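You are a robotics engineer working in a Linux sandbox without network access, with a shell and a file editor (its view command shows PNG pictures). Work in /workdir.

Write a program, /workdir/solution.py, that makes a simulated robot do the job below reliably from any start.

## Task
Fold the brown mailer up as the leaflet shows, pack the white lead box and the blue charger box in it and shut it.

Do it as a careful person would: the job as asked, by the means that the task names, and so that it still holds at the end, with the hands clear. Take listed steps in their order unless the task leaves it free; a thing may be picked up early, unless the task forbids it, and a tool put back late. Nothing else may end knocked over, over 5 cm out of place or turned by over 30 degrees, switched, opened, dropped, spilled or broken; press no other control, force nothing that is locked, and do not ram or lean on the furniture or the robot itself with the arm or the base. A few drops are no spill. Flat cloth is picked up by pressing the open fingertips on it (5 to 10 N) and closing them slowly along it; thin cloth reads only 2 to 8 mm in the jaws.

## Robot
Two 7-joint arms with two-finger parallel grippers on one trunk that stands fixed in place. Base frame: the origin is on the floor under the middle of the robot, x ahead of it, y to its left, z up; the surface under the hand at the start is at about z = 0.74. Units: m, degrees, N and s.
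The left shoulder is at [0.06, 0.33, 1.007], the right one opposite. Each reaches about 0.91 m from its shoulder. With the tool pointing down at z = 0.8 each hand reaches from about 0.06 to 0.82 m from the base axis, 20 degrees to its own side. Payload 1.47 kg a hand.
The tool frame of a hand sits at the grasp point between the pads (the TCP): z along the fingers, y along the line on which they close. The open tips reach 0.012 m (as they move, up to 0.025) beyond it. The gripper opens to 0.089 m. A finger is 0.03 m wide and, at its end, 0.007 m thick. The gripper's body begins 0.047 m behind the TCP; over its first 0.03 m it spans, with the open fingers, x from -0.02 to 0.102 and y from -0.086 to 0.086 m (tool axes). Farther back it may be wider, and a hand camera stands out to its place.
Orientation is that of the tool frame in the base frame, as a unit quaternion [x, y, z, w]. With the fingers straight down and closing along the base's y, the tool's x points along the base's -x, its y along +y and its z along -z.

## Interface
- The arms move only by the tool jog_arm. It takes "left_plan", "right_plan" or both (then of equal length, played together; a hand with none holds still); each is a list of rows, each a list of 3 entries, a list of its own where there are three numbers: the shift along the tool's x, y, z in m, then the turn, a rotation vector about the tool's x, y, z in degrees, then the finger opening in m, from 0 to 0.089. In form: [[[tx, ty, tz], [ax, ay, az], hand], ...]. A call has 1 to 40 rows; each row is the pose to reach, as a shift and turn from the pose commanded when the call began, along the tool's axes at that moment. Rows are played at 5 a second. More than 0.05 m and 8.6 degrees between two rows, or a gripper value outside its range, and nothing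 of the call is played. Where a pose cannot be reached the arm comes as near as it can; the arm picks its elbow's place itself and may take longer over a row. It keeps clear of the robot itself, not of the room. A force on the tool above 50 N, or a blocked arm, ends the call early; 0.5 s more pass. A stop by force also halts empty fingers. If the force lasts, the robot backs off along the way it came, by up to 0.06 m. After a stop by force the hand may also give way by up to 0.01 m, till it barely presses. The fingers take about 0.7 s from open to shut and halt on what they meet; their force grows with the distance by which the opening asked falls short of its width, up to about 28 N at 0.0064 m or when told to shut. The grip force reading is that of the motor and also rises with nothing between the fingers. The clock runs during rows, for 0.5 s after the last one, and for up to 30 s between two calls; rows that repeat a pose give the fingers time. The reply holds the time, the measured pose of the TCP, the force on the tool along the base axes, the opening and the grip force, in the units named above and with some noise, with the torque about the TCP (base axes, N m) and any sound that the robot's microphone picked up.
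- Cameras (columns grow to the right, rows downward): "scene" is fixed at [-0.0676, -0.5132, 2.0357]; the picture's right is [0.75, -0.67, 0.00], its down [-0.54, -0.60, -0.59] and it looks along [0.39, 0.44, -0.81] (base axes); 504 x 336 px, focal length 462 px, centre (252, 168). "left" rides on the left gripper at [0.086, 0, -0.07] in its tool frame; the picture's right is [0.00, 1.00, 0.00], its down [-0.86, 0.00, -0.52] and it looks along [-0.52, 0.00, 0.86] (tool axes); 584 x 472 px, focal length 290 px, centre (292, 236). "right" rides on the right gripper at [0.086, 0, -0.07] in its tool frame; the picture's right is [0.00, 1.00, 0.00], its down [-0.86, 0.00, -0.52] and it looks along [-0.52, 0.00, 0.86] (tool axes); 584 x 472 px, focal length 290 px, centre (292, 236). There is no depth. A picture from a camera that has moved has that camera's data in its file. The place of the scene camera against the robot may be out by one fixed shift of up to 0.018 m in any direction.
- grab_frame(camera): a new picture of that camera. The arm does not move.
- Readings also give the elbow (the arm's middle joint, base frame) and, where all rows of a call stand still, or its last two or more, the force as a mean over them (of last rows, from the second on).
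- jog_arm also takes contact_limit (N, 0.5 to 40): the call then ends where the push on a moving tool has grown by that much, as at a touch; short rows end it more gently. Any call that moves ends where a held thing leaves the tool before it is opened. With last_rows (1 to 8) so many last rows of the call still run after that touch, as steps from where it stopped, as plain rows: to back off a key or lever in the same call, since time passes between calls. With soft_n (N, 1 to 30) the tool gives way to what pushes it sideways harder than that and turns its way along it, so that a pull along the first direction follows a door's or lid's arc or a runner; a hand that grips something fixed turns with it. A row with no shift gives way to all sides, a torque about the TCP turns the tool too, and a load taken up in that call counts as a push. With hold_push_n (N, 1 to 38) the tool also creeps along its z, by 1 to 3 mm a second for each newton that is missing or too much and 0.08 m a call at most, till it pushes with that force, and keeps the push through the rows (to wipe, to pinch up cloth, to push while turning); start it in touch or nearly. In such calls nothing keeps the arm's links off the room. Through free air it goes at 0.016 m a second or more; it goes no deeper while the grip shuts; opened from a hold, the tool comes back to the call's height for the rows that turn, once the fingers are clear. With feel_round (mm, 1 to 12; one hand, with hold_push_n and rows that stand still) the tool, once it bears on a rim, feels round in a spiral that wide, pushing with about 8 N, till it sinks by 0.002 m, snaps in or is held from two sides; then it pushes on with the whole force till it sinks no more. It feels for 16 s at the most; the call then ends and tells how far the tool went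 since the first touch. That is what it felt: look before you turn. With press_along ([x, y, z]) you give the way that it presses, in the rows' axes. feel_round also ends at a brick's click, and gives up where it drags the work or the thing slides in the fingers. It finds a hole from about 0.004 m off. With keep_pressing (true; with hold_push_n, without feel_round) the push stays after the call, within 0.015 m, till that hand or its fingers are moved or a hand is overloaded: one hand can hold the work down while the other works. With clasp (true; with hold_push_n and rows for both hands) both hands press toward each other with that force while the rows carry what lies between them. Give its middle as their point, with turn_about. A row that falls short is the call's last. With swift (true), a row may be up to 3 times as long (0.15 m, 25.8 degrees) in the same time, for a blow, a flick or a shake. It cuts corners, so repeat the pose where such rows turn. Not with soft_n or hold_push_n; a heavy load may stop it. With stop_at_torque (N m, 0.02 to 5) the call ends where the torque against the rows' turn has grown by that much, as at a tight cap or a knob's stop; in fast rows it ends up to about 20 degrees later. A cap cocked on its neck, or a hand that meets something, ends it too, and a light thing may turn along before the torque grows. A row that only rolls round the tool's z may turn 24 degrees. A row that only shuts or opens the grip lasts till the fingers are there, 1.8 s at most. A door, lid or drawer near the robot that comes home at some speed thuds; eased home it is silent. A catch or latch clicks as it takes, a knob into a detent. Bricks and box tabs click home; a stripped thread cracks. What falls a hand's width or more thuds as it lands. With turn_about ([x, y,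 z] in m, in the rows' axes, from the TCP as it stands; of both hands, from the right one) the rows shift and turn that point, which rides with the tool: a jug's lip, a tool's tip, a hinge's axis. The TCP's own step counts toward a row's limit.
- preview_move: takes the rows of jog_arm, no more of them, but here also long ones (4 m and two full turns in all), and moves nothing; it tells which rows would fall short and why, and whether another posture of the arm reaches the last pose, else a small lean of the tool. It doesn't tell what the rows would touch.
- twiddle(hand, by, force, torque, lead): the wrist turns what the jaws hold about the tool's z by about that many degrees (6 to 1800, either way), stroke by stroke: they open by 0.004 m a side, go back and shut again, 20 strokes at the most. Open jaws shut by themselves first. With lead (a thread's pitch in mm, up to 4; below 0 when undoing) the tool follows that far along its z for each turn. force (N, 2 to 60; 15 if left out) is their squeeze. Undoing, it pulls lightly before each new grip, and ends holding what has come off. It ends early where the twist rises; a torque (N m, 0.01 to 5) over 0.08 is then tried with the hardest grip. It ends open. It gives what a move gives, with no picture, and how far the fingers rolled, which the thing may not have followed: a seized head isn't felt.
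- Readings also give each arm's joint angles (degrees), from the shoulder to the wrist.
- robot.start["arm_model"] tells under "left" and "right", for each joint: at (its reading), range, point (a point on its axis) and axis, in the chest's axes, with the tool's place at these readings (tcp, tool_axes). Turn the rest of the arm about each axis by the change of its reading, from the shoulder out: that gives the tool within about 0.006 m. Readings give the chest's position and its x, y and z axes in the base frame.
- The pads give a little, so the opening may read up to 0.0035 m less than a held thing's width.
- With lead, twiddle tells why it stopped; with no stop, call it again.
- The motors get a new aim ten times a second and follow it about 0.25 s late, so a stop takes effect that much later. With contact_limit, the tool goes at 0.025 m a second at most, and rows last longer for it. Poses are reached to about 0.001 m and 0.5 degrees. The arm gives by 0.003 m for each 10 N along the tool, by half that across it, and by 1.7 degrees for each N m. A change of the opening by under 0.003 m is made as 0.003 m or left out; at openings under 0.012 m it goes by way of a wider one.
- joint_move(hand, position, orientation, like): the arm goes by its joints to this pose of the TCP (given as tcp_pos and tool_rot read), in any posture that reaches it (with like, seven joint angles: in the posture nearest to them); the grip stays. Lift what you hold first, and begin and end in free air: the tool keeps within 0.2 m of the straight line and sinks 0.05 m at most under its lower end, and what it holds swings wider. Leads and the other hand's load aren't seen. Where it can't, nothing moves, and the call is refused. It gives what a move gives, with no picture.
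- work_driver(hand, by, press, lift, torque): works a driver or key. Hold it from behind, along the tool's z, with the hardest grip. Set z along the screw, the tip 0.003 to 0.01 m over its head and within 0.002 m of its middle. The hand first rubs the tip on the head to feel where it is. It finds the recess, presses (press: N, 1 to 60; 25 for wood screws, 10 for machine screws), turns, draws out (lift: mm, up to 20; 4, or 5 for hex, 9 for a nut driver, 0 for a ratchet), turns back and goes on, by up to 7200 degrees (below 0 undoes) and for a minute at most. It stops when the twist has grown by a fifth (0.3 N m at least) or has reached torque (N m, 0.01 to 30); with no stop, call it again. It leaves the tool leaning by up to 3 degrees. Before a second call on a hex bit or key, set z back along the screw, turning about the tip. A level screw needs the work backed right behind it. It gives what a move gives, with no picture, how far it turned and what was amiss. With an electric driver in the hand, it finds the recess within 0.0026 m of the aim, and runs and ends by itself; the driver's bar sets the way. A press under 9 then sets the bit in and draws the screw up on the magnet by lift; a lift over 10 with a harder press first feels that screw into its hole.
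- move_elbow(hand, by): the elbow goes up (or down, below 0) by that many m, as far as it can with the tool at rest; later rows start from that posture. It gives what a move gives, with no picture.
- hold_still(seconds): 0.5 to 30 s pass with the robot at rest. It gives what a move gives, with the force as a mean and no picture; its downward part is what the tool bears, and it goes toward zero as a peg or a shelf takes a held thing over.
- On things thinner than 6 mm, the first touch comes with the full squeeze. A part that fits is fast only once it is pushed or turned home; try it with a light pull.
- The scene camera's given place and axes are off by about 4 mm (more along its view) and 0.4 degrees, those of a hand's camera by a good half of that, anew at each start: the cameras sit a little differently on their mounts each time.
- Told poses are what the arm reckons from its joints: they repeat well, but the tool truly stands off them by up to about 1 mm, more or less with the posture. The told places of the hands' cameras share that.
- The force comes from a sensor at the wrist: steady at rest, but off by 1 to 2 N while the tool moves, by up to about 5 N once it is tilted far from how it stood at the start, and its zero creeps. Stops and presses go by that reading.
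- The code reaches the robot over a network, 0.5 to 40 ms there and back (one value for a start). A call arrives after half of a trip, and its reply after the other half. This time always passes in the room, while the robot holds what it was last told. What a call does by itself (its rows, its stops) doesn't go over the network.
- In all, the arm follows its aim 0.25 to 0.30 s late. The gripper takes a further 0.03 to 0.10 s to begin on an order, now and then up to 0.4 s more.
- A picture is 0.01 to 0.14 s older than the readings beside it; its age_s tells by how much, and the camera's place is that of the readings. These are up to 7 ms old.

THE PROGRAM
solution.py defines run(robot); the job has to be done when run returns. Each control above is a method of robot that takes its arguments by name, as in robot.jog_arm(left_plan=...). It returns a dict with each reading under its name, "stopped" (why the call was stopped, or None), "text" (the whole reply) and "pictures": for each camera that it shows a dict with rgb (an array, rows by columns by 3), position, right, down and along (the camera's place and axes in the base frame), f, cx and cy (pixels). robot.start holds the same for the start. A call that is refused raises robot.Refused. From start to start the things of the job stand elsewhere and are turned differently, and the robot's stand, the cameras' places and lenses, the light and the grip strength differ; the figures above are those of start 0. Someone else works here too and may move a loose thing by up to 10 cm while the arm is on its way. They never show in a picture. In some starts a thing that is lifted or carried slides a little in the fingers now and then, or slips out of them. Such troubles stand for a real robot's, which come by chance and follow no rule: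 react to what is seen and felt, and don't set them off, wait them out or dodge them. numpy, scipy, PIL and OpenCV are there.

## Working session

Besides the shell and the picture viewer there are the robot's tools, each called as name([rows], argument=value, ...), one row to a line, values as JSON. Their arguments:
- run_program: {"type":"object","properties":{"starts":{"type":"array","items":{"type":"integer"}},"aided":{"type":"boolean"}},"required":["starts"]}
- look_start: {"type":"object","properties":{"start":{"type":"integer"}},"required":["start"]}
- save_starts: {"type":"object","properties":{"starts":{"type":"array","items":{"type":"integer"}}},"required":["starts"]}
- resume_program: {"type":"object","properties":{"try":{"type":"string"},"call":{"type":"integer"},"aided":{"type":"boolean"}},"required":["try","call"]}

Start 0 reads:
time: 0.0
left_tcp_pos: [0.4727, 0.2688, 1.0127]
left_tool_rot: [0.0, 1.0, 0.0, 0.001]
left_contact_force: [0.0, 0.0, 0.0]
left_torque: [0.0, 0.0, 0.0]
left_opening: 0.0887
left_finger_force: 0.1
left_joint angles: [76.9, -25.0, -58.6, 120.7, -22.1, 74.0, -152.8]
left_elbow: [0.0811, 0.4367, 1.284]
right_tcp_pos: [0.3934, -0.552, 1.0658]
right_tool_rot: [0.0, 1.0, 0.0, 0.0]
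right_contact_force: [0.0, 0.0, 0.0]
right_torque: [0.0, 0.0, 0.0]
right_opening: 0.0887
right_finger_force: 0.0
right_joint angles: [-56.7, -16.3, 19.8, 116.4, 5.5, 79.1, 141.2]
right_elbow: [0.056, -0.291, 1.3021]
chest position: [-0.0001, -0.0, 1.0068]
chest axes: [[1.0, 0.0004, 0.0], [-0.0004, 1.0, 0.0], [0.0, 0.0, 1.0]]
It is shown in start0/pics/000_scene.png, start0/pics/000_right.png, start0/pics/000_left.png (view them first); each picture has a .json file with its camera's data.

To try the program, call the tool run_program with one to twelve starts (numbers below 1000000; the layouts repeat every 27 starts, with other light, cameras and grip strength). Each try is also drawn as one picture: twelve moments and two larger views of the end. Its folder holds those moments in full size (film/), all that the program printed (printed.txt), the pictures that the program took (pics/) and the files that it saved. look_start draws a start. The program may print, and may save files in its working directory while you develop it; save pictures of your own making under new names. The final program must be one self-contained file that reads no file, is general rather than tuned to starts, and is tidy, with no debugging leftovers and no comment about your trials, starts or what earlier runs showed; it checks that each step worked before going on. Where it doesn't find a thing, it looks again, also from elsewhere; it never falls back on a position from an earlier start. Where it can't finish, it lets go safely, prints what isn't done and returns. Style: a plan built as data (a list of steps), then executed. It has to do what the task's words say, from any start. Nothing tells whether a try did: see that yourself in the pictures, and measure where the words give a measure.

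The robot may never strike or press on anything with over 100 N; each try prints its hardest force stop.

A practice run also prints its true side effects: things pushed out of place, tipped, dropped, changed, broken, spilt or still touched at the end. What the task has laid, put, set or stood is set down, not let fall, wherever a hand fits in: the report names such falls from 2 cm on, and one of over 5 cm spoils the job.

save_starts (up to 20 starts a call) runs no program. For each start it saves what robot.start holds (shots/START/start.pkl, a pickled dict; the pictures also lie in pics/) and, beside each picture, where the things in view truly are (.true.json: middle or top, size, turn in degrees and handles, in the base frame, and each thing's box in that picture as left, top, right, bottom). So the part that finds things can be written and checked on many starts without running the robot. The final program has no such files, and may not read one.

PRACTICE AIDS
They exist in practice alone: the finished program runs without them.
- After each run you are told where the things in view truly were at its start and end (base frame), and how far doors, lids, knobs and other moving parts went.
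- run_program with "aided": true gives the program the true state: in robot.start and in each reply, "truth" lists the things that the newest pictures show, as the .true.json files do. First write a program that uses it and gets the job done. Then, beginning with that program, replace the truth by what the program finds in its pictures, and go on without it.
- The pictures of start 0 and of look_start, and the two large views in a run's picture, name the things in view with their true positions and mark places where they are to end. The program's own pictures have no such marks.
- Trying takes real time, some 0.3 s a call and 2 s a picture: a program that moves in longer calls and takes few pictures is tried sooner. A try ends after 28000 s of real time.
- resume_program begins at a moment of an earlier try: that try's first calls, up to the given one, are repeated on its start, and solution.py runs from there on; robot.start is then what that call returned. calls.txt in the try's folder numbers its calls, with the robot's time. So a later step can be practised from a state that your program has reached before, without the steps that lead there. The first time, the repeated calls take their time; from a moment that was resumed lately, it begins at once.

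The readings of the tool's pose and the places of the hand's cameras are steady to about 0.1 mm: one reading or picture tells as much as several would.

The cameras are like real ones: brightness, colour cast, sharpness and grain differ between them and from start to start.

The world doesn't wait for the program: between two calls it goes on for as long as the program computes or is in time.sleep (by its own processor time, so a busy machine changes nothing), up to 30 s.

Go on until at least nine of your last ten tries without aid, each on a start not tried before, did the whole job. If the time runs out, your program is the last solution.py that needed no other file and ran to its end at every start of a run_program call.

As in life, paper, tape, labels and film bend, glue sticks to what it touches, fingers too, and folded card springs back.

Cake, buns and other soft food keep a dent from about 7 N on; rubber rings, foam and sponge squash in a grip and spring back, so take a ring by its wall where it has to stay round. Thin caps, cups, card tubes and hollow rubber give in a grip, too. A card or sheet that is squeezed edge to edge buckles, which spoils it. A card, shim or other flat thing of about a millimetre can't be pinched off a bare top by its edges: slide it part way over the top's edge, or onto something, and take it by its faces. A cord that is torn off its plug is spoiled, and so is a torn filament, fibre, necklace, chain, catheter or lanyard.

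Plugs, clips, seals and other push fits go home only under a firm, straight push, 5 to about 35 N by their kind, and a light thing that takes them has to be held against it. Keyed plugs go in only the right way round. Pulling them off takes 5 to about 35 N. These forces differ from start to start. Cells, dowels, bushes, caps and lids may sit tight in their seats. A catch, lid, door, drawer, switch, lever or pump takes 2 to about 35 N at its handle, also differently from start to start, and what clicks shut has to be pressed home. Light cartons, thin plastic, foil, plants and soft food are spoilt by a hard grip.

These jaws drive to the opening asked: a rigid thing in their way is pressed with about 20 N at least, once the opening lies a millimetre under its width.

```bash
cd /workdir; ls -laR . | head -50; cat start0/pics/*.json; nproc; free -g; python3 -V
```

```text
.:
total 16
drwxr-xr-x  4 agent agent 4096 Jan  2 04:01 .
drwxr-xr-x 22 root  root  4096 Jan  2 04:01 ..
drwxr-xr-x  2 agent agent 4096 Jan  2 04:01 pics
drwxr-xr-x  3 agent agent 4096 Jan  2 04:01 start0

./pics:
total 8
drwxr-xr-x 2 agent agent 4096 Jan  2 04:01 .
drwxr-xr-x 4 agent agent 4096 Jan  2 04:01 ..

./start0:
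total 12
drwxr-xr-x 3 agent agent 4096 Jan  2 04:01 .
drwxr-xr-x 4 agent agent 4096 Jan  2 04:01 ..
drwxr-xr-x 2 agent agent 4096 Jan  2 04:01 pics

./start0/pics:
total 1020
drwxr-xr-x 2 agent agent   4096 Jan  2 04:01 .
drwxr-xr-x 3 agent agent   4096 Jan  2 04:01 ..
-rw-r--r-- 1 agent agent    195 Jan  1  1970 000_left.json
-rw-r--r-- 1 agent agent 419132 Jan  1  1970 000_left.png
-rw-r--r-- 1 agent agent    192 Jan  1  1970 000_right.json
-rw-r--r-- 1 agent agent 328709 Jan  1  1970 000_right.png
-rw-r--r-- 1 agent agent    200 Jan  1  1970 000_scene.json
-rw-r--r-- 1 agent agent 266508 Jan  1  1970 000_scene.png
{"position": [0.3881, 0.2685, 1.0837], "right": [-0.0009, 1.0, 0.0006], "down": [0.8555, 0.0005, 0.5177], "along": [0.5177, 0.0009, -0.8555], "f": 290.5, "cx": 292.0, "cy": 236.0, "age_s": 0.032}{"position": [0.308, -0.553, 1.1358], "right": [-0.0011, 1.0, 0.0006], "down": [0.8567, 0.0007, 0.5158], "along": [0.5158, 0.001, -0.8567], "f": 290.5, "cx": 292.0, "cy": 236.0, "age_s": 0.04}{"position": [-0.0676, -0.5132, 2.0357], "right": [0.7459, -0.6661, 0.0], "down": [-0.5379, -0.6023, -0.5898], "along": [0.3928, 0.4399, -0.8076], "f": 461.6, "cx": 252.0, "cy": 168.0, "age_s": 0.097}2
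               total        used        free      shared  buff/cache   available
Mem:               3           0           3           0           0           3
Swap:              0           0           0
Python 3.13.15
```

View /workdir/start0/pics/000_scene.png

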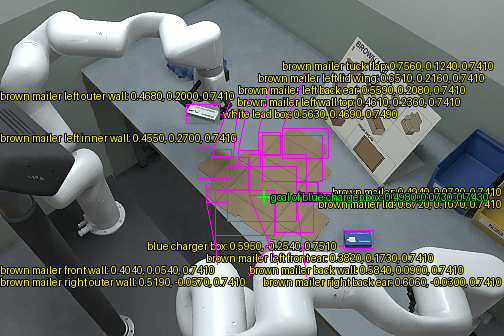

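View /workdir/start0/pics/000_right.png

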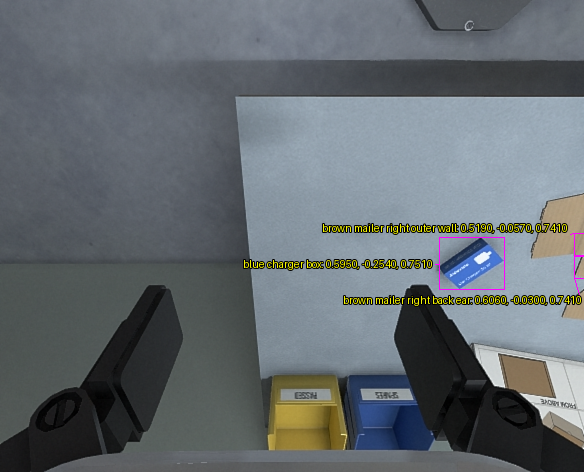

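View /workdir/start0/pics/000_left.png

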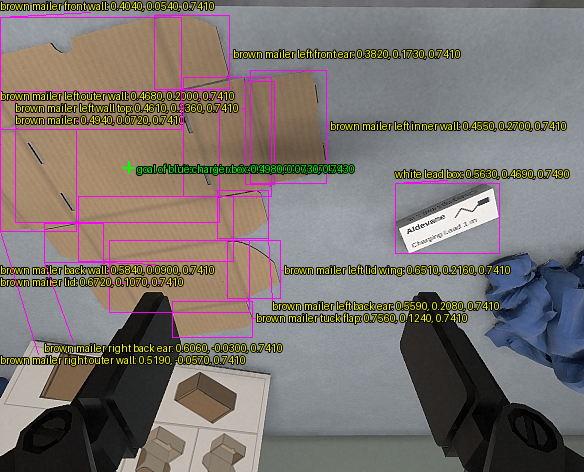

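save_starts(starts=[0,1,2,3,4,5,6,7,8,9,10,11,12,13])

```text
shots/0: start.pkl, pics/000_scene.true.json, pics/000_right.true.json, pics/000_left.true.json
shots/1: start.pkl, pics/000_scene.true.json, pics/000_right.true.json, pics/000_left.true.json
shots/2: start.pkl, pics/000_scene.true.json, pics/000_right.true.json, pics/000_left.true.json
shots/3: start.pkl, pics/000_scene.true.json, pics/000_right.true.json, pics/000_left.true.json
shots/4: start.pkl, pics/000_scene.true.json, pics/000_right.true.json, pics/000_left.true.json
shots/5: start.pkl, pics/000_scene.true.json, pics/000_right.true.json, pics/000_left.true.json
shots/6: start.pkl, pics/000_scene.true.json, pics/000_right.true.json, pics/000_left.true.json
shots/7: start.pkl, pics/000_scene.true.json, pics/000_right.true.json, pics/000_left.true.json
shots/8: start.pkl, pics/000_scene.true.json, pics/000_right.true.json, pics/000_left.true.json
shots/9: start.pkl, pics/000_scene.true.json, pics/000_right.true.json, pics/000_left.true.json
shots/10: start.pkl, pics/000_scene.true.json, pics/000_right.true.json, pics/000_left.true.json
shots/11: start.pkl, pics/000_scene.true.json, pics/000_right.true.json, pics/000_left.true.json
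shots/12: start.pkl, pics/000_scene.true.json, pics/000_right.true.json, pics/000_left.true.json
shots/13: start.pkl, pics/000_scene.true.json, pics/000_right.true.json, pics/000_left.true.json
```

```bash
cd /workdir; ls -R shots | head -30; cat shots/0/pics/*.true.json
```

```text
shots:
0
1
10
11
12
13
2
3
4
5
6
7
8
9

shots/0:
pics
start.pkl

shots/0/pics:
000_left.json
000_left.png
000_left.true.json
000_right.json
000_right.png
000_right.true.json
000_scene.json
000_scene.png
000_scene.true.json
{"time_s": 0.0, "things": [{"name": "brown mailer", "centre": [0.494, 0.072, 0.741], "size": [0.196, 0.118, 0.003], "yaw": -79.0, "tilt": 0, "foot_top_z": [0.74, 0.743], "box": [15, 91, 219, 222]}, {"name": "white lead box", "centre": [0.563, 0.469, 0.749], "size": [0.115, 0.044, 0.019], "yaw": 119.0, "tilt": 0, "foot_top_z": [0.74, 0.759], "box": [395, 183, 499, 253]}, {"name": "brown mailer inside", "top": [0.498, 0.073, 0.743], "size": [0.152, 0.091], "yaw": -79.0}, {"name": "blue charger box", "centre": [0.595, -0.254, 0.751], "size": [0.08, 0.048, 0.022], "yaw": 138.0, "tilt": 0, "foot_top_z": [0.74, 0.762]}, {"name": "brown mailer left inner wall", "centre": [0.455, 0.27, 0.741], "handles": [[0.45, 0.294, 0.741]], "moves": "turns", "axis": [0.98, 0.19, 0.0], "pivot": [0.461, 0.239, 0.741], "now": 0.0, "shut_open": [90.0, 0.0], "box": [250, 70, 326, 183]}, {"name": "brown mailer left wall top", "centre": [0.461, 0.236, 0.741], "moves": "turns", "axis": [0.98, 0.19, 0.0], "pivot": [0.462, 0.232, 0.741], "now": 0.0, "shut_open": [90.0, 0.0], "box": [245, 81, 274, 184]}, {"name": "brown mailer left outer wall", "centre": [0.468, 0.2, 0.741], "moves": "turns", "axis": [0.98, 0.19, 0.0], "pivot": [0.475, 0.168, 0.741], "now": -0.0, "shut_open": [90.0, 0.0], "box": [183, 77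, 271, 196]}, {"name": "brown mailer left back ear", "centre": [0.559, 0.208, 0.741], "handles": [[0.551, 0.228, 0.741]], "moves": "turns", "axis": [0.98, 0.19, 0.0], "pivot": [0.566, 0.183, 0.741], "now": 0.0, "shut_open": [90.0, 0.0], "box": [217, 190, 268, 238]}, {"name": "brown mailer left front ear", "centre": [0.382, 0.173, 0.741], "handles": [[0.382, 0.195, 0.741]], "moves": "turns", "axis": [0.98, 0.19, 0.0], "pivot": [0.385, 0.147, 0.741], "now": -0.0, "shut_open": [90.0, 0.0], "box": [154, 15, 229, 89]}, {"name": "brown mailer left lid wing", "centre": [0.651, 0.216, 0.741], "handles": [[0.658, 0.242, 0.741]], "moves": "turns", "axis": [0.98, 0.19, 0.0], "pivot": [0.653, 0.192, 0.741], "now": 0.0, "shut_open": [90.0, 0.0], "box": [227, 240, 280, 298]}, {"name": "brown mailer back wall", "centre": [0.584, 0.09, 0.741], "moves": "turns", "axis": [0.19, -0.98, 0.0], "pivot": [0.552, 0.083, 0.741], "now": -0.0, "shut_open": [90.0, 0.0], "box": [78, 196, 233, 261]}, {"name": "brown mailer front wall", "centre": [0.404, 0.054, 0.741], "moves": "turns", "axis": [-0.19, 0.98, 0.0], "pivot": [0.436, 0.061, 0.741], "now": 0.0, "shut_open": [90.0, 0.0], "box": [0, 17, 181, 129]}, {"name": "brown mailer lid", "centre": [0.672, 0.107, 0.741], "moves": "turns", "axis": [0.19, -0.98, 0.0], "pivot": [0.615, 0.096, 0.741], "now": -0.0, "shut_open": [90.0, 0.0], "box": [109, 240, 249, 312]}, {"name": "brown mailer tuck flap", "centre": [0.756, 0.124, 0.741], "handles": [[0.777, 0.128, 0.741]], "moves": "turns", "axis": [0.19, -0.98, 0.0], "pivot": [0.728, 0.118, 0.741], "now": -0.0, "shut_open": [90.0, 0.0], "box": [172, 301, 252, 337]}, {"name": "brown mailer right back ear", "centre": [0.606, -0.03, 0.741], "handles": [[0.606, -0.051, 0.741]], "moves": "turns", "axis": [-0.98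, -0.19, 0.0], "pivot": [0.602, -0.003, 0.741], "now": 0.0, "shut_open": [90.0, 0.0], "box": [44, 223, 103, 262]}, {"name": "brown mailer right outer wall", "centre": [0.519, -0.057, 0.741], "moves": "turns", "axis": [-0.98, -0.19, 0.0], "pivot": [0.513, -0.024, 0.741], "now": -0.0, "shut_open": [90.0, 0.0], "box": [0, 129, 76, 231]}]}{"time_s": 0.0, "things": [{"name": "brown mailer", "centre": [0.494, 0.072, 0.741], "size": [0.196, 0.118, 0.003], "yaw": -79.0, "tilt": 0, "foot_top_z": [0.74, 0.743]}, {"name": "white lead box", "centre": [0.563, 0.469, 0.749], "size": [0.115, 0.044, 0.019], "yaw": 119.0, "tilt": 0, "foot_top_z": [0.74, 0.759]}, {"name": "brown mailer inside", "top": [0.498, 0.073, 0.743], "size": [0.152, 0.091], "yaw": -79.0}, {"name": "blue charger box", "centre": [0.595, -0.254, 0.751], "size": [0.08, 0.048, 0.022], "yaw": 138.0, "tilt": 0, "foot_top_z": [0.74, 0.762], "box": [439, 237, 504, 289]}, {"name": "brown mailer left inner wall", "centre": [0.455, 0.27, 0.741], "handles": [[0.45, 0.294, 0.741]], "moves": "turns", "axis": [0.98, 0.19, 0.0], "pivot": [0.461, 0.239, 0.741], "now": 0.0, "shut_open": [90.0, 0.0]}, {"name": "brown mailer left wall top", "centre": [0.461, 0.236, 0.741], "moves": "turns", "axis": [0.98, 0.19, 0.0], "pivot": [0.462, 0.232, 0.741], "now": 0.0, "shut_open": [90.0, 0.0]}, {"name": "brown mailer left outer wall", "centre": [0.468, 0.2, 0.741], "moves": "turns", "axis": [0.98, 0.19, 0.0], "pivot": [0.475, 0.168, 0.741], "now": -0.0, "shut_open": [90.0, 0.0]}, {"name": "brown mailer left back ear", "centre": [0.559, 0.208, 0.741], "handles": [[0.551, 0.228, 0.741]], "moves": "turns", "axis": [0.98, 0.19, 0.0], "pivot": [0.566, 0.183, 0.741], "now": 0.0, "shut_open": [90.0, 0.0]}, {"name": "brown mailer left front ear", "centre":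 [0.382, 0.173, 0.741], "handles": [[0.382, 0.195, 0.741]], "moves": "turns", "axis": [0.98, 0.19, 0.0], "pivot": [0.385, 0.147, 0.741], "now": -0.0, "shut_open": [90.0, 0.0]}, {"name": "brown mailer left lid wing", "centre": [0.651, 0.216, 0.741], "handles": [[0.658, 0.242, 0.741]], "moves": "turns", "axis": [0.98, 0.19, 0.0], "pivot": [0.653, 0.192, 0.741], "now": 0.0, "shut_open": [90.0, 0.0]}, {"name": "brown mailer back wall", "centre": [0.584, 0.09, 0.741], "moves": "turns", "axis": [0.19, -0.98, 0.0], "pivot": [0.552, 0.083, 0.741], "now": -0.0, "shut_open": [90.0, 0.0]}, {"name": "brown mailer front wall", "centre": [0.404, 0.054, 0.741], "moves": "turns", "axis": [-0.19, 0.98, 0.0], "pivot": [0.436, 0.061, 0.741], "now": 0.0, "shut_open": [90.0, 0.0]}, {"name": "brown mailer lid", "centre": [0.672, 0.107, 0.741], "moves": "turns", "axis": [0.19, -0.98, 0.0], "pivot": [0.615, 0.096, 0.741], "now": -0.0, "shut_open": [90.0, 0.0]}, {"name": "brown mailer tuck flap", "centre": [0.756, 0.124, 0.741], "handles": [[0.777, 0.128, 0.741]], "moves": "turns", "axis": [0.19, -0.98, 0.0], "pivot": [0.728, 0.118, 0.741], "now": -0.0, "shut_open": [90.0, 0.0]}, {"name": "brown mailer right back ear", "centre": [0.606, -0.03, 0.741], "handles": [[0.606, -0.051, 0.741]], "moves": "turns", "axis": [-0.98, -0.19, 0.0], "pivot": [0.602, -0.003, 0.741], "now": 0.0, "shut_open": [90.0, 0.0], "box": [574, 255, 584, 278]}, {"name": "brown mailer right outer wall", "centre": [0.519, -0.057, 0.741], "moves": "turns", "axis": [-0.98, -0.19, 0.0], "pivot": [0.513, -0.024, 0.741], "now": -0.0, "shut_open": [90.0, 0.0], "box": [574, 233, 584, 256]}]}{"time_s": 0.0, "things": [{"name": "brown mailer", "centre": [0.494, 0.072, 0.741], "size": [0.196, 0.118, 0.003], "yaw": -79.0, "tilt": 0, "foot_top_z":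 [0.74, 0.743], "box": [227, 166, 296, 221]}, {"name": "white lead box", "centre": [0.563, 0.469, 0.749], "size": [0.115, 0.044, 0.019], "yaw": 119.0, "tilt": 0, "foot_top_z": [0.74, 0.759], "box": [186, 104, 219, 123]}, {"name": "brown mailer inside", "top": [0.498, 0.073, 0.743], "size": [0.152, 0.091], "yaw": -79.0}, {"name": "blue charger box", "centre": [0.595, -0.254, 0.751], "size": [0.08, 0.048, 0.022], "yaw": 138.0, "tilt": 0, "foot_top_z": [0.74, 0.762], "box": [343, 230, 373, 248]}, {"name": "brown mailer left inner wall", "centre": [0.455, 0.27, 0.741], "handles": [[0.45, 0.294, 0.741]], "moves": "turns", "axis": [0.98, 0.19, 0.0], "pivot": [0.461, 0.239, 0.741], "now": 0.0, "shut_open": [90.0, 0.0], "box": [197, 149, 231, 178]}, {"name": "brown mailer left wall top", "centre": [0.461, 0.236, 0.741], "moves": "turns", "axis": [0.98, 0.19, 0.0], "pivot": [0.462, 0.232, 0.741], "now": 0.0, "shut_open": [90.0, 0.0], "box": [211, 156, 233, 179]}, {"name": "brown mailer left outer wall", "centre": [0.468, 0.2, 0.741], "moves": "turns", "axis": [0.98, 0.19, 0.0], "pivot": [0.475, 0.168, 0.741], "now": -0.0, "shut_open": [90.0, 0.0], "box": [211, 157, 248, 189]}, {"name": "brown mailer left back ear", "centre": [0.559, 0.208, 0.741], "handles": [[0.551, 0.228, 0.741]], "moves": "turns", "axis": [0.98, 0.19, 0.0], "pivot": [0.566, 0.183, 0.741], "now": 0.0, "shut_open": [90.0, 0.0], "box": [238, 150, 260, 166]}, {"name": "brown mailer left front ear", "centre": [0.382, 0.173, 0.741], "handles": [[0.382, 0.195, 0.741]], "moves": "turns", "axis": [0.98, 0.19, 0.0], "pivot": [0.385, 0.147, 0.741], "now": -0.0, "shut_open": [90.0, 0.0], "box": [206, 183, 227, 202]}, {"name": "brown mailer left lid wing", "centre": [0.651, 0.216, 0.741], "handles": [[0.658, 0.242, 0.741]],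 "moves": "turns", "axis": [0.98, 0.19, 0.0], "pivot": [0.653, 0.192, 0.741], "now": 0.0, "shut_open": [90.0, 0.0], "box": [258, 132, 280, 155]}, {"name": "brown mailer back wall", "centre": [0.584, 0.09, 0.741], "moves": "turns", "axis": [0.19, -0.98, 0.0], "pivot": [0.552, 0.083, 0.741], "now": -0.0, "shut_open": [90.0, 0.0], "box": [249, 154, 306, 195]}, {"name": "brown mailer front wall", "centre": [0.404, 0.054, 0.741], "moves": "turns", "axis": [-0.19, 0.98, 0.0], "pivot": [0.436, 0.061, 0.741], "now": 0.0, "shut_open": [90.0, 0.0], "box": [215, 190, 274, 235]}, {"name": "brown mailer lid", "centre": [0.672, 0.107, 0.741], "moves": "turns", "axis": [0.19, -0.98, 0.0], "pivot": [0.615, 0.096, 0.741], "now": -0.0, "shut_open": [90.0, 0.0], "box": [262, 135, 322, 181]}, {"name": "brown mailer tuck flap", "centre": [0.756, 0.124, 0.741], "handles": [[0.777, 0.128, 0.741]], "moves": "turns", "axis": [0.19, -0.98, 0.0], "pivot": [0.728, 0.118, 0.741], "now": -0.0, "shut_open": [90.0, 0.0], "box": [282, 128, 328, 158]}, {"name": "brown mailer right back ear", "centre": [0.606, -0.03, 0.741], "handles": [[0.606, -0.051, 0.741]], "moves": "turns", "axis": [-0.98, -0.19, 0.0], "pivot": [0.602, -0.003, 0.741], "now": 0.0, "shut_open": [90.0, 0.0], "box": [296, 182, 317, 202]}, {"name": "brown mailer right outer wall", "centre": [0.519, -0.057, 0.741], "moves": "turns", "axis": [-0.98, -0.19, 0.0], "pivot": [0.513, -0.024, 0.741], "now": -0.0, "shut_open": [90.0, 0.0], "box": [275, 195, 313, 232]}]}
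```

```bash
cd /workdir; mkdir -p dev; cat > dev/mont.py <<'E'
import sys,cv2,numpy as np
def mont(files,out,cols=3,scale=1.0):
    ims=[cv2.imread(f) if isinstance(f,str) else f for f in files]
    h=max(i.shape[0] for i in ims);w=max(i.shape[1] for i in ims)
    rows=(len(ims)+cols-1)//cols
    M=np.zeros((rows*h,cols*w,3),np.uint8)
    for k,i in enumerate(ims):
        M[(k//cols)*h:(k//cols)*h+i.shape[0],(k%cols)*w:(k%cols)*w+i.shape[1]]=i
    if scale!=1: M=cv2.resize(M,None,fx=scale,fy=scale,interpolation=cv2.INTER_AREA if scale<1 else cv2.INTER_CUBIC)
    cv2.imwrite(out,M)
if __name__=='__main__':
    mont(sys.argv[4:],sys.argv[1],int(sys.argv[2]),float(sys.argv[3]))
E
python3 dev/mont.py dev/m.png 3 1 shots/{0,1,2,3,4,5,6,7,8}/pics/000_scene.png
python3 - <<'E'
import json,pickle
for s in range(14):
    t=json.load(open(f'/workdir/shots/{s}/pics/000_scene.true.json'))['things']
    d={x['name']:x for x in t}
    print(s,[(k[:11],d[k].get('centre',d[k].get('top')),d[k]['size'],d[k]['yaw']) for k in ['brown mailer','white lead box','blue charger box'] if k in d], d['brown mailer inside']['size'])
st=pickle.load(open('/workdir/shots/0/start.pkl','rb'))
for k,v in st.items():
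    if k!='pictures': print(k,v)
E
```

```text
0 [('brown maile', [0.494, 0.072, 0.741], [0.196, 0.118, 0.003], -79.0), ('white lead ', [0.563, 0.469, 0.749], [0.115, 0.044, 0.019], 119.0), ('blue charge', [0.595, -0.254, 0.751], [0.08, 0.048, 0.022], 138.0)] [0.152, 0.091]
1 [('brown maile', [0.419, -0.012, 0.741], [0.196, 0.118, 0.003], -123.0), ('white lead ', [0.473, 0.291, 0.749], [0.115, 0.044, 0.019], 29.0), ('blue charge', [0.47, -0.399, 0.751], [0.08, 0.048, 0.022], -48.0)] [0.152, 0.091]
2 [('brown maile', [0.397, -0.091, 0.741], [0.196, 0.118, 0.003], -68.0), ('white lead ', [0.44, 0.238, 0.749], [0.115, 0.044, 0.019], -51.0), ('blue charge', [0.408, -0.439, 0.751], [0.08, 0.048, 0.022], -56.0)] [0.152, 0.091]
3 [('brown maile', [0.512, 0.141, 0.741], [0.196, 0.118, 0.003], -94.0), ('white lead ', [0.621, 0.362, 0.749], [0.115, 0.044, 0.019], -108.0), ('blue charge', [0.564, -0.291, 0.751], [0.08, 0.048, 0.022], 116.0)] [0.152, 0.091]
4 [('brown maile', [0.456, 0.027, 0.741], [0.196, 0.118, 0.003], -82.0), ('white lead ', [0.549, 0.334, 0.749], [0.115, 0.044, 0.019], 73.0), ('blue charge', [0.518, -0.284, 0.751], [0.08, 0.048, 0.022], -81.0)] [0.152, 0.091]
5 [('brown maile', [0.373, 0.09, 0.741], [0.196, 0.118, 0.003], -122.0), ('white lead ', [0.482, 0.393, 0.749], [0.115, 0.044, 0.019], -122.0), ('blue charge', [0.532, -0.279, 0.751], [0.08, 0.048, 0.022], 45.0)] [0.152, 0.091]
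6 [('brown maile', [0.501, 0.069, 0.741], [0.196, 0.118, 0.003], -144.0), ('white lead ', [0.486, 0.448, 0.749], [0.115, 0.044, 0.019], -12.0), ('blue charge', [0.496, -0.311, 0.751], [0.08, 0.048, 0.022], -33.0)] [0.152, 0.091]
7 [('brown maile', [0.422, -0.045, 0.741], [0.196, 0.118, 0.003], -159.0), ('white lead ', [0.507, 0.277, 0.749], [0.115, 0.044, 0.019], -49.0), ('blue charge', [0.501, -0.43, 0.751], [0.08, 0.048, 0.022], -142.0)] [0.152, 0.091]
8 [('brown maile', [0.515, 0.008, 0.741], [0.196, 0.118, 0.003], -46.0), ('white lead ', [0.597, 0.399, 0.749], [0.115, 0.044, 0.019], -165.0), ('blue charge', [0.588, -0.284, 0.751], [0.08, 0.048, 0.022], -17.0)] [0.152, 0.091]
9 [('brown maile', [0.462, 0.18, 0.741], [0.196, 0.118, 0.003], -65.0), ('white lead ', [0.55, 0.449, 0.749], [0.115, 0.044, 0.019], -109.0), ('blue charge', [0.555, -0.199, 0.751], [0.08, 0.048, 0.022], -104.0)] [0.152, 0.091]
10 [('brown maile', [0.504, -0.1, 0.741], [0.196, 0.118, 0.003], -74.0), ('white lead ', [0.578, 0.186, 0.749], [0.115, 0.044, 0.019], 85.0), ('blue charge', [0.528, -0.473, 0.751], [0.08, 0.048, 0.022], -63.0)] [0.152, 0.091]
11 [('brown maile', [0.378, 0.137, 0.741], [0.196, 0.118, 0.003], -78.0), ('white lead ', [0.504, 0.447, 0.749], [0.115, 0.044, 0.019], 14.0), ('blue charge', [0.496, -0.321, 0.751], [0.08, 0.048, 0.022], 92.0)] [0.152, 0.091]
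12 [('brown maile', [0.496, -0.076, 0.741], [0.196, 0.118, 0.003], -81.0), ('white lead ', [0.562, 0.268, 0.749], [0.115, 0.044, 0.019], -23.0), ('blue charge', [0.57, -0.411, 0.751], [0.08, 0.048, 0.022], 78.0)] [0.152, 0.091]
13 [('brown maile', [0.38, 0.121, 0.741], [0.196, 0.118, 0.003], -82.0), ('white lead ', [0.485, 0.462, 0.749], [0.115, 0.044, 0.019], 62.0), ('blue charge', [0.511, -0.268, 0.751], [0.08, 0.048, 0.022], -2.0)] [0.152, 0.091]
stopped None
text time: 0.0
left_tcp_pos: [0.4727, 0.2688, 1.0127]
left_tool_rot: [0.0, 1.0, 0.0, 0.001]
left_contact_force: [0.0, 0.0, 0.0]
left_torque: [0.0, 0.0, 0.0]
left_opening: 0.0887
left_finger_force: 0.1
left_joint angles: [76.9, -25.0, -58.6, 120.7, -22.1, 74.0, -152.8]
left_elbow: [0.0811, 0.4367, 1.284]
right_tcp_pos: [0.3934, -0.552, 1.0658]
right_tool_rot: [0.0, 1.0, 0.0, 0.0]
right_contact_force: [0.0, 0.0, 0.0]
right_torque: [0.0, 0.0, 0.0]
right_opening: 0.0887
right_finger_force: 0.0
right_joint angles: [-56.7, -16.3, 19.8, 116.4, 5.5, 79.1, 141.2]
right_elbow: [0.056, -0.291, 1.3021]
chest position: [-0.0001, -0.0, 1.0068]
chest axes: [[1.0, 0.0004, 0.0], [-0.0004, 1.0, 0.0], [0.0, 0.0, 1.0]]
time 0.0
left_tcp_pos [0.4727, 0.2688, 1.0127]
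left_tool_rot [0.0, 1.0, 0.0, 0.001]
left_contact_force [0.0, 0.0, 0.0]
left_torque [0.0, 0.0, 0.0]
left_opening 0.0887
left_finger_force 0.1
left_joint angles [76.9, -25.0, -58.6, 120.7, -22.1, 74.0, -152.8]
left_elbow [0.0811, 0.4367, 1.284]
right_tcp_pos [0.3934, -0.552, 1.0658]
right_tool_rot [0.0, 1.0, 0.0, 0.0]
right_contact_force [0.0, 0.0, 0.0]
right_torque [0.0, 0.0, 0.0]
right_opening 0.0887
right_finger_force 0.0
right_joint angles [-56.7, -16.3, 19.8, 116.4, 5.5, 79.1, 141.2]
right_elbow [0.056, -0.291, 1.3021]
chest position [-0.0001, -0.0, 1.0068]
chest axes [[1.0, 0.0004, 0.0], [-0.0004, 1.0, 0.0], [0.0, 0.0, 1.0]]
arm_model {'left': {'at': [76.87, -25.02, -58.6, 120.72, -22.09, 74.04, -152.83], 'range': [[-175.0, 175.0], [-116.0, 118.0], [-175.0, 175.0], [-3.0, 181.0], [-175.0, 175.0], [-95.0, 178.0], [-175.0, 175.0]], 'point': [[0.06, 0.33, 0.0], [0.06, 0.33, 0.0], [0.0318, 0.4507, 0.2655], [0.0811, 0.4367, 0.2771], [0.405, 0.3033, 0.2525], [0.405, 0.3033, 0.2525], [0.4728, 0.2686, 0.1556]], 'axis': [[0.0, 0.0, -1.0], [0.9739, 0.2272, 0.0], [0.0961, -0.4119, -0.9062], [0.3317, 0.8716, -0.361], [-0.8559, 0.439, 0.2734], [0.4566, 0.8897, 0.0008], [-0.0017, 0.0, 1.0]], 'slides': [False, False, False, False, False, False, False], 'tcp': [0.4731, 0.2686, 0.0058], 'tool_axes': [[-1.0, -0.0001, -0.0017], [-0.0001, 1.0, 0.0], [0.0017, 0.0, -1.0]]}, 'right': {'at': [-56.71, -16.35, 19.78, 116.43, 5.55, 79.07, 141.25], 'range': [[-175.0, 175.0], [-116.0, 118.0], [-175.0, 175.0], [-3.0, 181.0], [-175.0, 175.0], [-95.0, 178.0], [-175.0, 175.0]], 'point': [[0.06, -0.33, 0.0], [0.06, -0.33, 0.0], [0.0147, -0.2611, 0.2812], [0.0556, -0.2909, 0.2951], [0.3341, -0.5046, 0.3058], [0.3341, -0.5046, 0.3058], [0.3933, -0.5522, 0.2087]], 'axis': [[0.0, 0.0, 1.0], [0.8359, 0.5488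, 0.0], [-0.1545, 0.2353, 0.9596], [0.6083, 0.7879, -0.0953], [0.7659, -0.6143, -0.1899], [0.6256, 0.7801, -0.0004], [-0.0004, -0.0001, -1.0]], 'slides': [False, False, False, False, False, False, False], 'tcp': [0.3932, -0.5522, 0.0589], 'tool_axes': [[-1.0, -0.0005, 0.0004], [-0.0005, 1.0, -0.0001], [-0.0004, -0.0001, -1.0]]}}
```

View /workdir/dev/m.png

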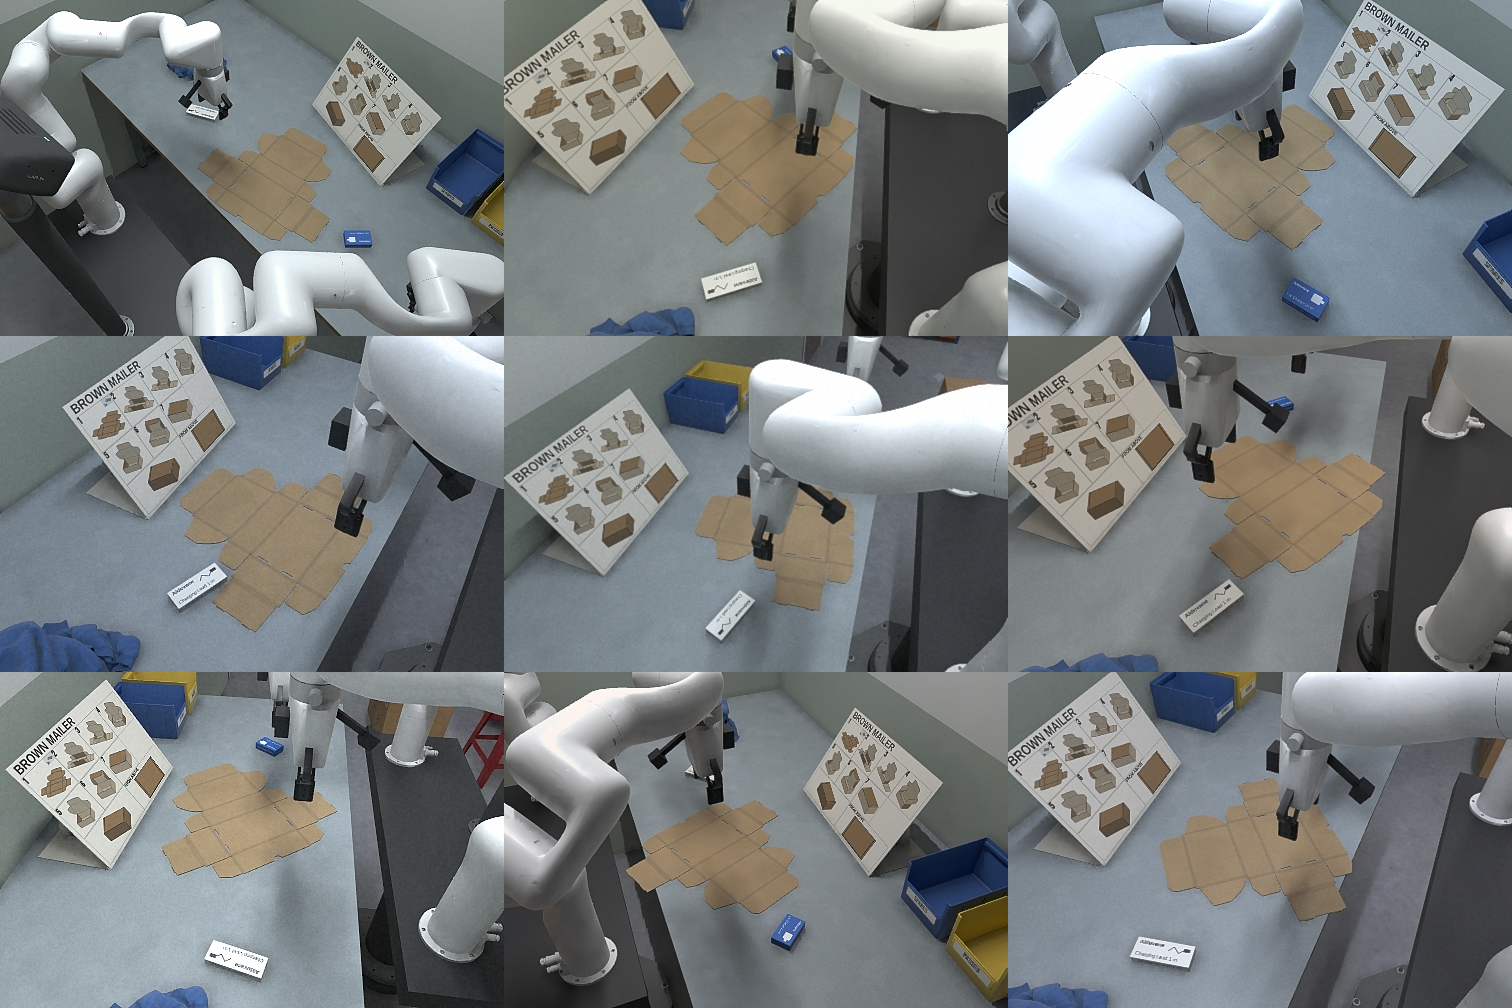

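```bash
cd /workdir; cat > dev/base.py <<'E'
import numpy as np, cv2, os, json, pickle
from scipy.spatial.transform import Rotation as Rot

def unit(v):
    v=np.asarray(v,float); return v/np.linalg.norm(v)
def frame(z,x=None,y=None):
    z=unit(z)
    if x is not None:
        x=np.asarray(x,float); x=unit(x-z*(x@z)); y=np.cross(z,x)
    else:
        y=np.asarray(y,float); y=unit(y-z*(y@z)); x=np.cross(y,z)
    return np.column_stack([x,y,z])
class Arms:
    def __init__(s,robot):
        s.r=robot; s.last=robot.start
        s.p={h:np.array(robot.start[h+'_tcp_pos']) for h in ('left','right')}
        s.R={h:Rot.from_quat(robot.start[h+'_tool_rot']).as_matrix() for h in ('left','right')}
        s.o={h:min(0.089,robot.start[h+'_opening']) for h in ('left','right')}
    def sync(s,h):
        s.p[h]=np.array(s.last[h+'_tcp_pos']); s.R[h]=Rot.from_quat(s.last[h+'_tool_rot']).as_matrix()
    def move(s,h,p=None,R=None,o=None,step=0.04,**kw):
        p0,R0=s.p[h],s.R[h]
        p=p0 if p is None else np.asarray(p,float); R=R0 if R is None else R; o=s.o[h] if o is None else o
        rv=Rot.from_matrix(R0.T@R).as_rotvec(degrees=True); d=R0.T@(p-p0)
        n=int(max(1,np.ceil(np.linalg.norm(d)/step),np.ceil(np.linalg.norm(rv)/8)))
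        rows=[[list(map(float,d*k/n)),list(map(float,rv*k/n)),float(o)] for k in range(1,n+1)]
        s.last=s.r.jog_arm(**{h+'_plan':rows},**kw)
        s.p[h],s.R[h],s.o[h]=p,R,o
        err=np.array(s.last[h+'_tcp_pos'])-p
        print(h,'move',np.round(p,4),'err',np.round(err*1000,1),'F',s.last[h+'_contact_force'],s.last['stopped'])
        if s.last['stopped'] or np.linalg.norm(err)>0.005: s.sync(h); print(s.last['text'])
        return s.last
E
cat dev/base.py > solution.py; cat >> solution.py <<'E'
def run(robot):
    A=Arms(robot)
    print(os.getcwd(), os.path.exists('/workdir/dev/base.py'))
    D=frame([0,0,-1],x=[-1,0,0])
    r=A.move('left',[0.55,0.1,1.0],D); print(r['text']); print(r.keys(), r['pictures'].keys())
    def look(h,cam,at):
        # camera at cam looking at 'at'
        al=unit(np.array(at)-np.array(cam))
        right=unit(np.cross([0,0,1.0],al)); down=np.cross(al,right)
        C=np.column_stack([right,down,al]); T=np.column_stack([[0,1,0],[-.857,0,-.516],[-.516,0,.857]])
        R=C@T.T; u,_,vt=np.linalg.svd(R); R=u@vt
        A.move(h,np.array(cam)-R@np.array([0.086,0,-0.07]),R)
        robot.grab_frame(camera=h)
    look('left',[0.62,0.12,1.08],[0.88,0.12,0.88])
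    look('left',[0.70,0.20,1.05],[0.90,0.20,0.92])
    look('left',[0.70,0.08,1.05],[0.90,0.08,0.92])
    look('left',[0.69,0.08,0.98],[0.87,0.08,0.85])
    look('left',[0.69,0.20,0.98],[0.87,0.20,0.85])
    look('left',[0.55,0.1,1.15],[0.56,0.1,0.74])
    look('left',[0.48,0.17,0.95],[0.49,0.17,0.74])
    look('left',[0.48,0.0,0.95],[0.49,0.0,0.74])
    look('left',[0.66,0.1,0.95],[0.67,0.1,0.74])
E
```

```text
(no output)
```

run_program(starts=[0], aided=true)

```text
start 0: the program ran to its end; ended at 18 s after 19 calls; force stops 0; side effects: none; picture: runs/002_start0/film.png
truly, at the start (base frame, m): brown mailer middle [0.494, 0.072, 0.741], turned -79.0 degrees; white lead box middle [0.563, 0.469, 0.749], turned 119.0 degrees; brown mailer inside top [0.498, 0.073, 0.743], turned -79.0 degrees; blue charger box middle [0.595, -0.254, 0.751], turned 138.0 degrees; brown mailer left inner wall middle [0.455, 0.27, 0.741], turned to 0.0 degrees (shut 90.0, open 0.0); brown mailer left wall top middle [0.461, 0.236, 0.741], turned to 0.0 degrees (shut 90.0, open 0.0); brown mailer left outer wall middle [0.468, 0.2, 0.741], turned to -0.0 degrees (shut 90.0, open 0.0); brown mailer left back ear middle [0.559, 0.208, 0.741], turned to 0.0 degrees (shut 90.0, open 0.0); brown mailer left front ear middle [0.382, 0.173, 0.741], turned to -0.0 degrees (shut 90.0, open 0.0); brown mailer left lid wing middle [0.651, 0.216, 0.741], turned to 0.0 degrees (shut 90.0, open 0.0); brown mailer back wall middle [0.584, 0.09, 0.741], turned to -0.0 degrees (shut 90.0, open 0.0); brown mailer front wall middle [0.404, 0.054, 0.741], turned to 0.0 degrees (shut 90.0, open 0.0); brown mailer lid middle [0.672, 0.107, 0.741], turned to -0.0 degrees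 (shut 90.0, open 0.0); brown mailer tuck flap middle [0.756, 0.124, 0.741], turned to -0.0 degrees (shut 90.0, open 0.0); brown mailer right back ear middle [0.606, -0.03, 0.741], turned to 0.0 degrees (shut 90.0, open 0.0); brown mailer right outer wall middle [0.519, -0.057, 0.741], turned to -0.0 degrees (shut 90.0, open 0.0)
truly, at the end (base frame, m): brown mailer middle [0.494, 0.072, 0.741], turned -79.0 degrees; white lead box middle [0.563, 0.469, 0.749], turned 119.0 degrees; brown mailer inside top [0.498, 0.073, 0.743], turned -79.0 degrees; blue charger box middle [0.595, -0.254, 0.751], turned 138.0 degrees; brown mailer back wall middle [0.584, 0.09, 0.741], turned to -0.0 degrees (shut 90.0, open 0.0); brown mailer right back ear middle [0.606, -0.03, 0.741], turned to 0.0 degrees (shut 90.0, open 0.0); brown mailer lid middle [0.672, 0.107, 0.741], turned to -0.0 degrees (shut 90.0, open 0.0); brown mailer right lid wing middle [0.694, -0.002, 0.741], turned to 0.0 degrees (shut 90.0, open 0.0); brown mailer right outer wall middle [0.519, -0.057, 0.741], turned to -0.0 degrees (shut 90.0, open 0.0); brown mailer right wall top middle [0.526, -0.092, 0.741], turned to 0.0 degrees (shut 90.0, open 0.0); brown mailer left back ear middle [0.559, 0.208, 0.741], turned to 0.0 degrees (shut 90.0, open 0.0); brown mailer right inner wall middle [0.533, -0.126, 0.741], turned to 0.0 degrees (shut 90.0, open 0.0); brown mailer tuck flap middle [0.756, 0.124, 0.741], turned to -0.0 degrees (shut 90.0, open 0.0); brown mailer left lid wing middle [0.651, 0.216, 0.741], turned to 0.0 degrees (shut 90.0, open 0.0); brown mailer front wall middle [0.404, 0.054, 0.741], turned to 0.0 degrees (shut 90.0, open 0.0); brown mailer right front ear middle [0.429, -0.064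, 0.741], turned to -0.0 degrees (shut 90.0, open 0.0)
truly, parts that move: brown mailer left inner wall turns from 90 (shut) to 0 (open) degrees: 0 at the start, 0 to 0 on the way, 0 at the end; brown mailer left wall top turns from 90 (shut) to 0 (open) degrees: 0 at the start, 0 to 0 on the way, 0 at the end; brown mailer left outer wall turns from 90 (shut) to 0 (open) degrees: -0 at the start, -0 to -0 on the way, -0 at the end; brown mailer left back ear turns from 90 (shut) to 0 (open) degrees: 0 at the start, 0 to 0 on the way, 0 at the end; brown mailer left front ear turns from 90 (shut) to 0 (open) degrees: -0 at the start, -0 to -0 on the way, -0 at the end; brown mailer left lid wing turns from 90 (shut) to 0 (open) degrees: 0 at the start, 0 to 0 on the way, 0 at the end; brown mailer back wall turns from 90 (shut) to 0 (open) degrees: -0 at the start, -0 to -0 on the way, -0 at the end; brown mailer front wall turns from 90 (shut) to 0 (open) degrees: 0 at the start, 0 to 0 on the way, 0 at the end
[0.2, -0.1, 0.0]
right_torque: [0.01, 0.02, 0.0]
right_opening: 0.0887
right_finger_force: 0.1
right_joint angles: [-56.7, -16.3, 19.8, 116.4, 5.5, 79.1, 141.2]
right_elbow: [0.056, -0.291, 1.3021]
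left joints allow a turn about the tool's z of: [10.0, -330.0]
chest position: [-0.0001, -0.0, 1.0068]
chest axes: [[1.0, 0.0, 0.0], [0.0, 1.0, 0.0], [0.0, 0.0, 1.0]]
left move [0.5901 0.1    1.0466] err [136.3  -6.8 -63.2] F [-0.3, -0.1, 0.0] None
time: 12.5
left_tcp_pos: [0.7264, 0.0932, 0.9834]
left_tool_rot: [0.0, 0.999, 0.001, 0.043]
left_contact_force: [-0.3, -0.1, 0.0]
left_torque: [0.0, -0.03, 0.0]
left_opening: 0.0887
left_finger_force: 0.1
left_joint angles: [23.6, 61.5, -17.4, 21.7, 13.8, 93.0, -163.0]
left_elbow: [0.3239, 0.2321, 1.1028]
left hand out of reach, approached as far as the arm can: row 3 (row 3: the arm is stretched; short by 0.019 m and 5.0 degrees)
right_tcp_pos: [0.3932, -0.5523, 1.0658]
right_tool_rot: [-0.001, 1.0, 0.0, 0.0]
right_contact_force: [0.1, -0.1, 0.1]
right_torque: [0.0, 0.0, 0.0]
right_opening: 0.0887
right_finger_force: 0.0
right_joint angles: [-56.7, -16.3, 19.8, 116.4, 5.5, 79.1, 141.2]
right_elbow: [0.056, -0.291, 1.3021]
left joints allow a turn about the tool's z of: [10.0, -340.0]
chest position: [-0.0001, -0.0, 1.0068]
chest axes: [[1.0, 0.0, 0.0], [0.0, 1.0, 0.0], [0.0, 0.0, 1.0]]
left move [0.5225 0.17   0.8476] err [-0.2 -1.3 -0.3] F [-0.2, -0.2, 0.3] None
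left move [0.5225 0.     0.8476] err [ 1.1 -0.6  0.7] F [0.1, 0.2, -0.1] None
left move [0.7025 0.1    0.8476] err [-111.3  -61.2   -0.5] F [-0.2, -0.1, -0.1] None
time: 18.5
left_tcp_pos: [0.5912, 0.0388, 0.8471]
left_tool_rot: [0.001, 0.969, -0.001, -0.245]
left_contact_force: [-0.2, -0.1, -0.1]
left_torque: [0.0, -0.01, 0.0]
left_opening: 0.0887
left_finger_force: 0.1
left_joint angles: [24.9, 70.0, -4.9, 26.5, 16.0, 109.7, -156.0]
left_elbow: [0.3279, 0.2108, 1.0582]
left hand out of reach, approached as far as the arm can: row 3 (row 3: the arm is stretched; short by 0.024 m and 0.0 degrees)
right_tcp_pos: [0.3932, -0.5522, 1.0658]
right_tool_rot: [-0.001, 1.0, 0.0, 0.0]
right_contact_force: [-0.1, -0.1, 0.1]
right_torque: [0.01, -0.02, 0.01]
right_opening: 0.0887
right_finger_force: 0.1
right_joint angles: [-56.7, -16.3, 19.8, 116.4, 5.5, 79.1, 141.2]
right_elbow: [0.056, -0.291, 1.3021]
left joints allow a turn about the tool's z of: [20.0, -330.0]
chest position: [-0.0001, -0.0, 1.0068]
chest axes: [[1.0, 0.0, 0.0], [0.0, 1.0, 0.0], [0.0, 0.0, 1.0]]
```

```bash
cd /workdir; ls -R runs/002_start0; head -60 runs/002_start0/printed.txt; cat runs/002_start0/calls.txt; python3 dev/mont.py dev/m.png 3 1 $(ls runs/002_start0/pics/*left.png | tail -18 | awk 'NR%2==0')
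```

```text
runs/002_start0:
calls.txt
film
film.png
pics
printed.txt
solution.py

runs/002_start0/film:
00_0s.png
01_0s.png
02_7s.png
03_7s.png
04_7s.png
05_12s.png
06_12s.png
07_18s.png
08_18s.png
09_18s.png
10_18s.png
11_18s.png

runs/002_start0/pics:
000_left.json
000_left.png
000_right.json
000_right.png
000_scene.json
000_scene.png
003_left.json
003_left.png
006_left.json
006_left.png
008_left.json
008_left.png
010_left.json
010_left.png
012_left.json
012_left.png
015_left.json
015_left.png
017_left.json
017_left.png
019_left.json
019_left.png
022_left.json
022_left.png
/workdir/runs/002_start0 True
left move [0.55 0.1  1.  ] err [0.5 1.  0.8] F [-0.1, -0.2, 0.2] None
time: 2.4
left_tcp_pos: [0.5505, 0.101, 1.0008]
left_tool_rot: [0.0, 1.0, 0.0, 0.001]
left_contact_force: [-0.1, -0.2, 0.2]
left_torque: [0.03, -0.02, 0.0]
left_opening: 0.0887
left_finger_force: 0.2
left_joint angles: [77.9, 24.2, -64.3, 94.8, 22.4, 75.3, -170.3]
left_elbow: [0.1361, 0.2019, 1.2651]
right_tcp_pos: [0.3935, -0.5522, 1.0658]
right_tool_rot: [-0.001, 1.0, 0.0, 0.0]
right_contact_force: [0.1, 0.0, 0.1]
right_torque: [0.0, 0.01, 0.0]
right_opening: 0.0887
right_finger_force: 0.0
right_joint angles: [-56.7, -16.3, 19.8, 116.4, 5.5, 79.1, 141.3]
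right_elbow: [0.056, -0.291, 1.3021]
left joints allow a turn about the tool's z of: [10.0, -360.0]
chest position: [-0.0001, -0.0, 1.0068]
chest axes: [[1.0, 0.0, 0.0], [0.0, 1.0, 0.0], [0.0, 0.0, 1.0]]
dict_keys(['stopped', 'text', 'time', 'left_tcp_pos', 'left_tool_rot', 'left_contact_force', 'left_torque', 'left_opening', 'left_finger_force', 'left_joint angles', 'left_elbow', 'right_tcp_pos', 'right_tool_rot', 'right_contact_force', 'right_torque', 'right_opening', 'right_finger_force', 'right_joint angles', 'right_elbow', "left joints allow a turn about the tool's z of", 'chest position', 'chest axes', 'truth', 'pictures']) dict_keys([])
left move [0.7256 0.12   1.0462] err [ 1.  -0.4  0.5] F [0.2, 0.1, 0.0] None
left move [0.8079 0.2    1.0246] err [-0.2 -1.6  0.7] F [0.0, -0.2, 0.2] None
left move [0.8079 0.08   1.0246] err [-0.9  9.  -0.2] F [0.0, -0.2, 0.2] None
time: 9.0
left_tcp_pos: [0.807, 0.089, 1.0244]
left_tool_rot: [0.001, 0.975, 0.0, 0.223]
left_contact_force: [0.0, -0.2, 0.2]
left_torque: [0.02, 0.01, 0.01]
left_opening: 0.0887
left_finger_force: 0.0
left_joint angles: [24.1, 63.5, -21.9, 19.7, 12.2, 73.4, -162.7]
left_elbow: [0.3269, 0.2319, 1.094]
left hand out of reach, approached as far as the arm can: row 3 (row 3: the arm is stretched; short by 0.009 m and 0.0 degrees)
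right_tcp_pos: [0.3932, -0.5524, 1.0658]
right_tool_rot: [-0.001, 1.0, 0.0, 0.0]
right_contact_force: [-0.1, -0.2, -0.1]
right_torque: [0.01, -0.02, 0.0]
right_opening: 0.0887
right_finger_force: 0.1
right_joint angles: [-56.7, -16.3, 19.8, 116.4, 5.5, 79.1, 141.2]
right_elbow: [0.056, -0.291, 1.3021]
left joints allow a turn about the tool's z of: [10.0, -340.0]
chest position: [-0.0001, -0.0, 1.0068]
chest axes: [[1.0, 0.0, 0.0], [0.0, 1.0, 0.0], [0.0, 0.0, 1.0]]
left move [0.7966 0.08   0.9494] err [0.3 0.6 0.3] F [0.4, 0.1, -0.3] None
left move [0.7966 0.2    0.9494] err [   2.  -110.5    0.8] F [0.0, 0.0, 0.0] None
time: 11.1
left_tcp_pos: [0.7986, 0.0895, 0.9502]
left_tool_rot: [0.0, 0.979, 0.001, 0.202]
left_contact_force: [0.0, 0.0, 0.0]
left_torque: [-0.01, 0.0, 0.0]
left_opening: 0.0887
left_finger_force: 0.1
left_joint angles: [18.7, 81.5, -20.6, -4.6, 12.8, 81.0, -159.9]
left_elbow: [0.347, 0.2521, 1.0021]
left hand out of reach, approached as far as the arm can: row 1 (row 1: joint 4 at its end (1 is at the shoulder); short by 0.031 m and 0.0 degrees)
right_tcp_pos: [0.3933, -0.5523, 1.0658]
1 2.4 s jog_arm
2 4.8 s jog_arm
3 4.8 s grab_frame
4 6.8 s jog_arm
5 6.8 s grab_frame
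6 9.0 s jog_arm
7 9.0 s grab_frame
8 10.1 s jog_arm
9 10.2 s grab_frame
10 11.1 s jog_arm
11 11.1 s grab_frame
12 12.5 s jog_arm
13 12.5 s grab_frame
14 15.4 s jog_arm
15 15.4 s grab_frame
16 17.0 s jog_arm
17 17.0 s grab_frame
18 18.5 s jog_arm
19 18.5 s grab_frame
```

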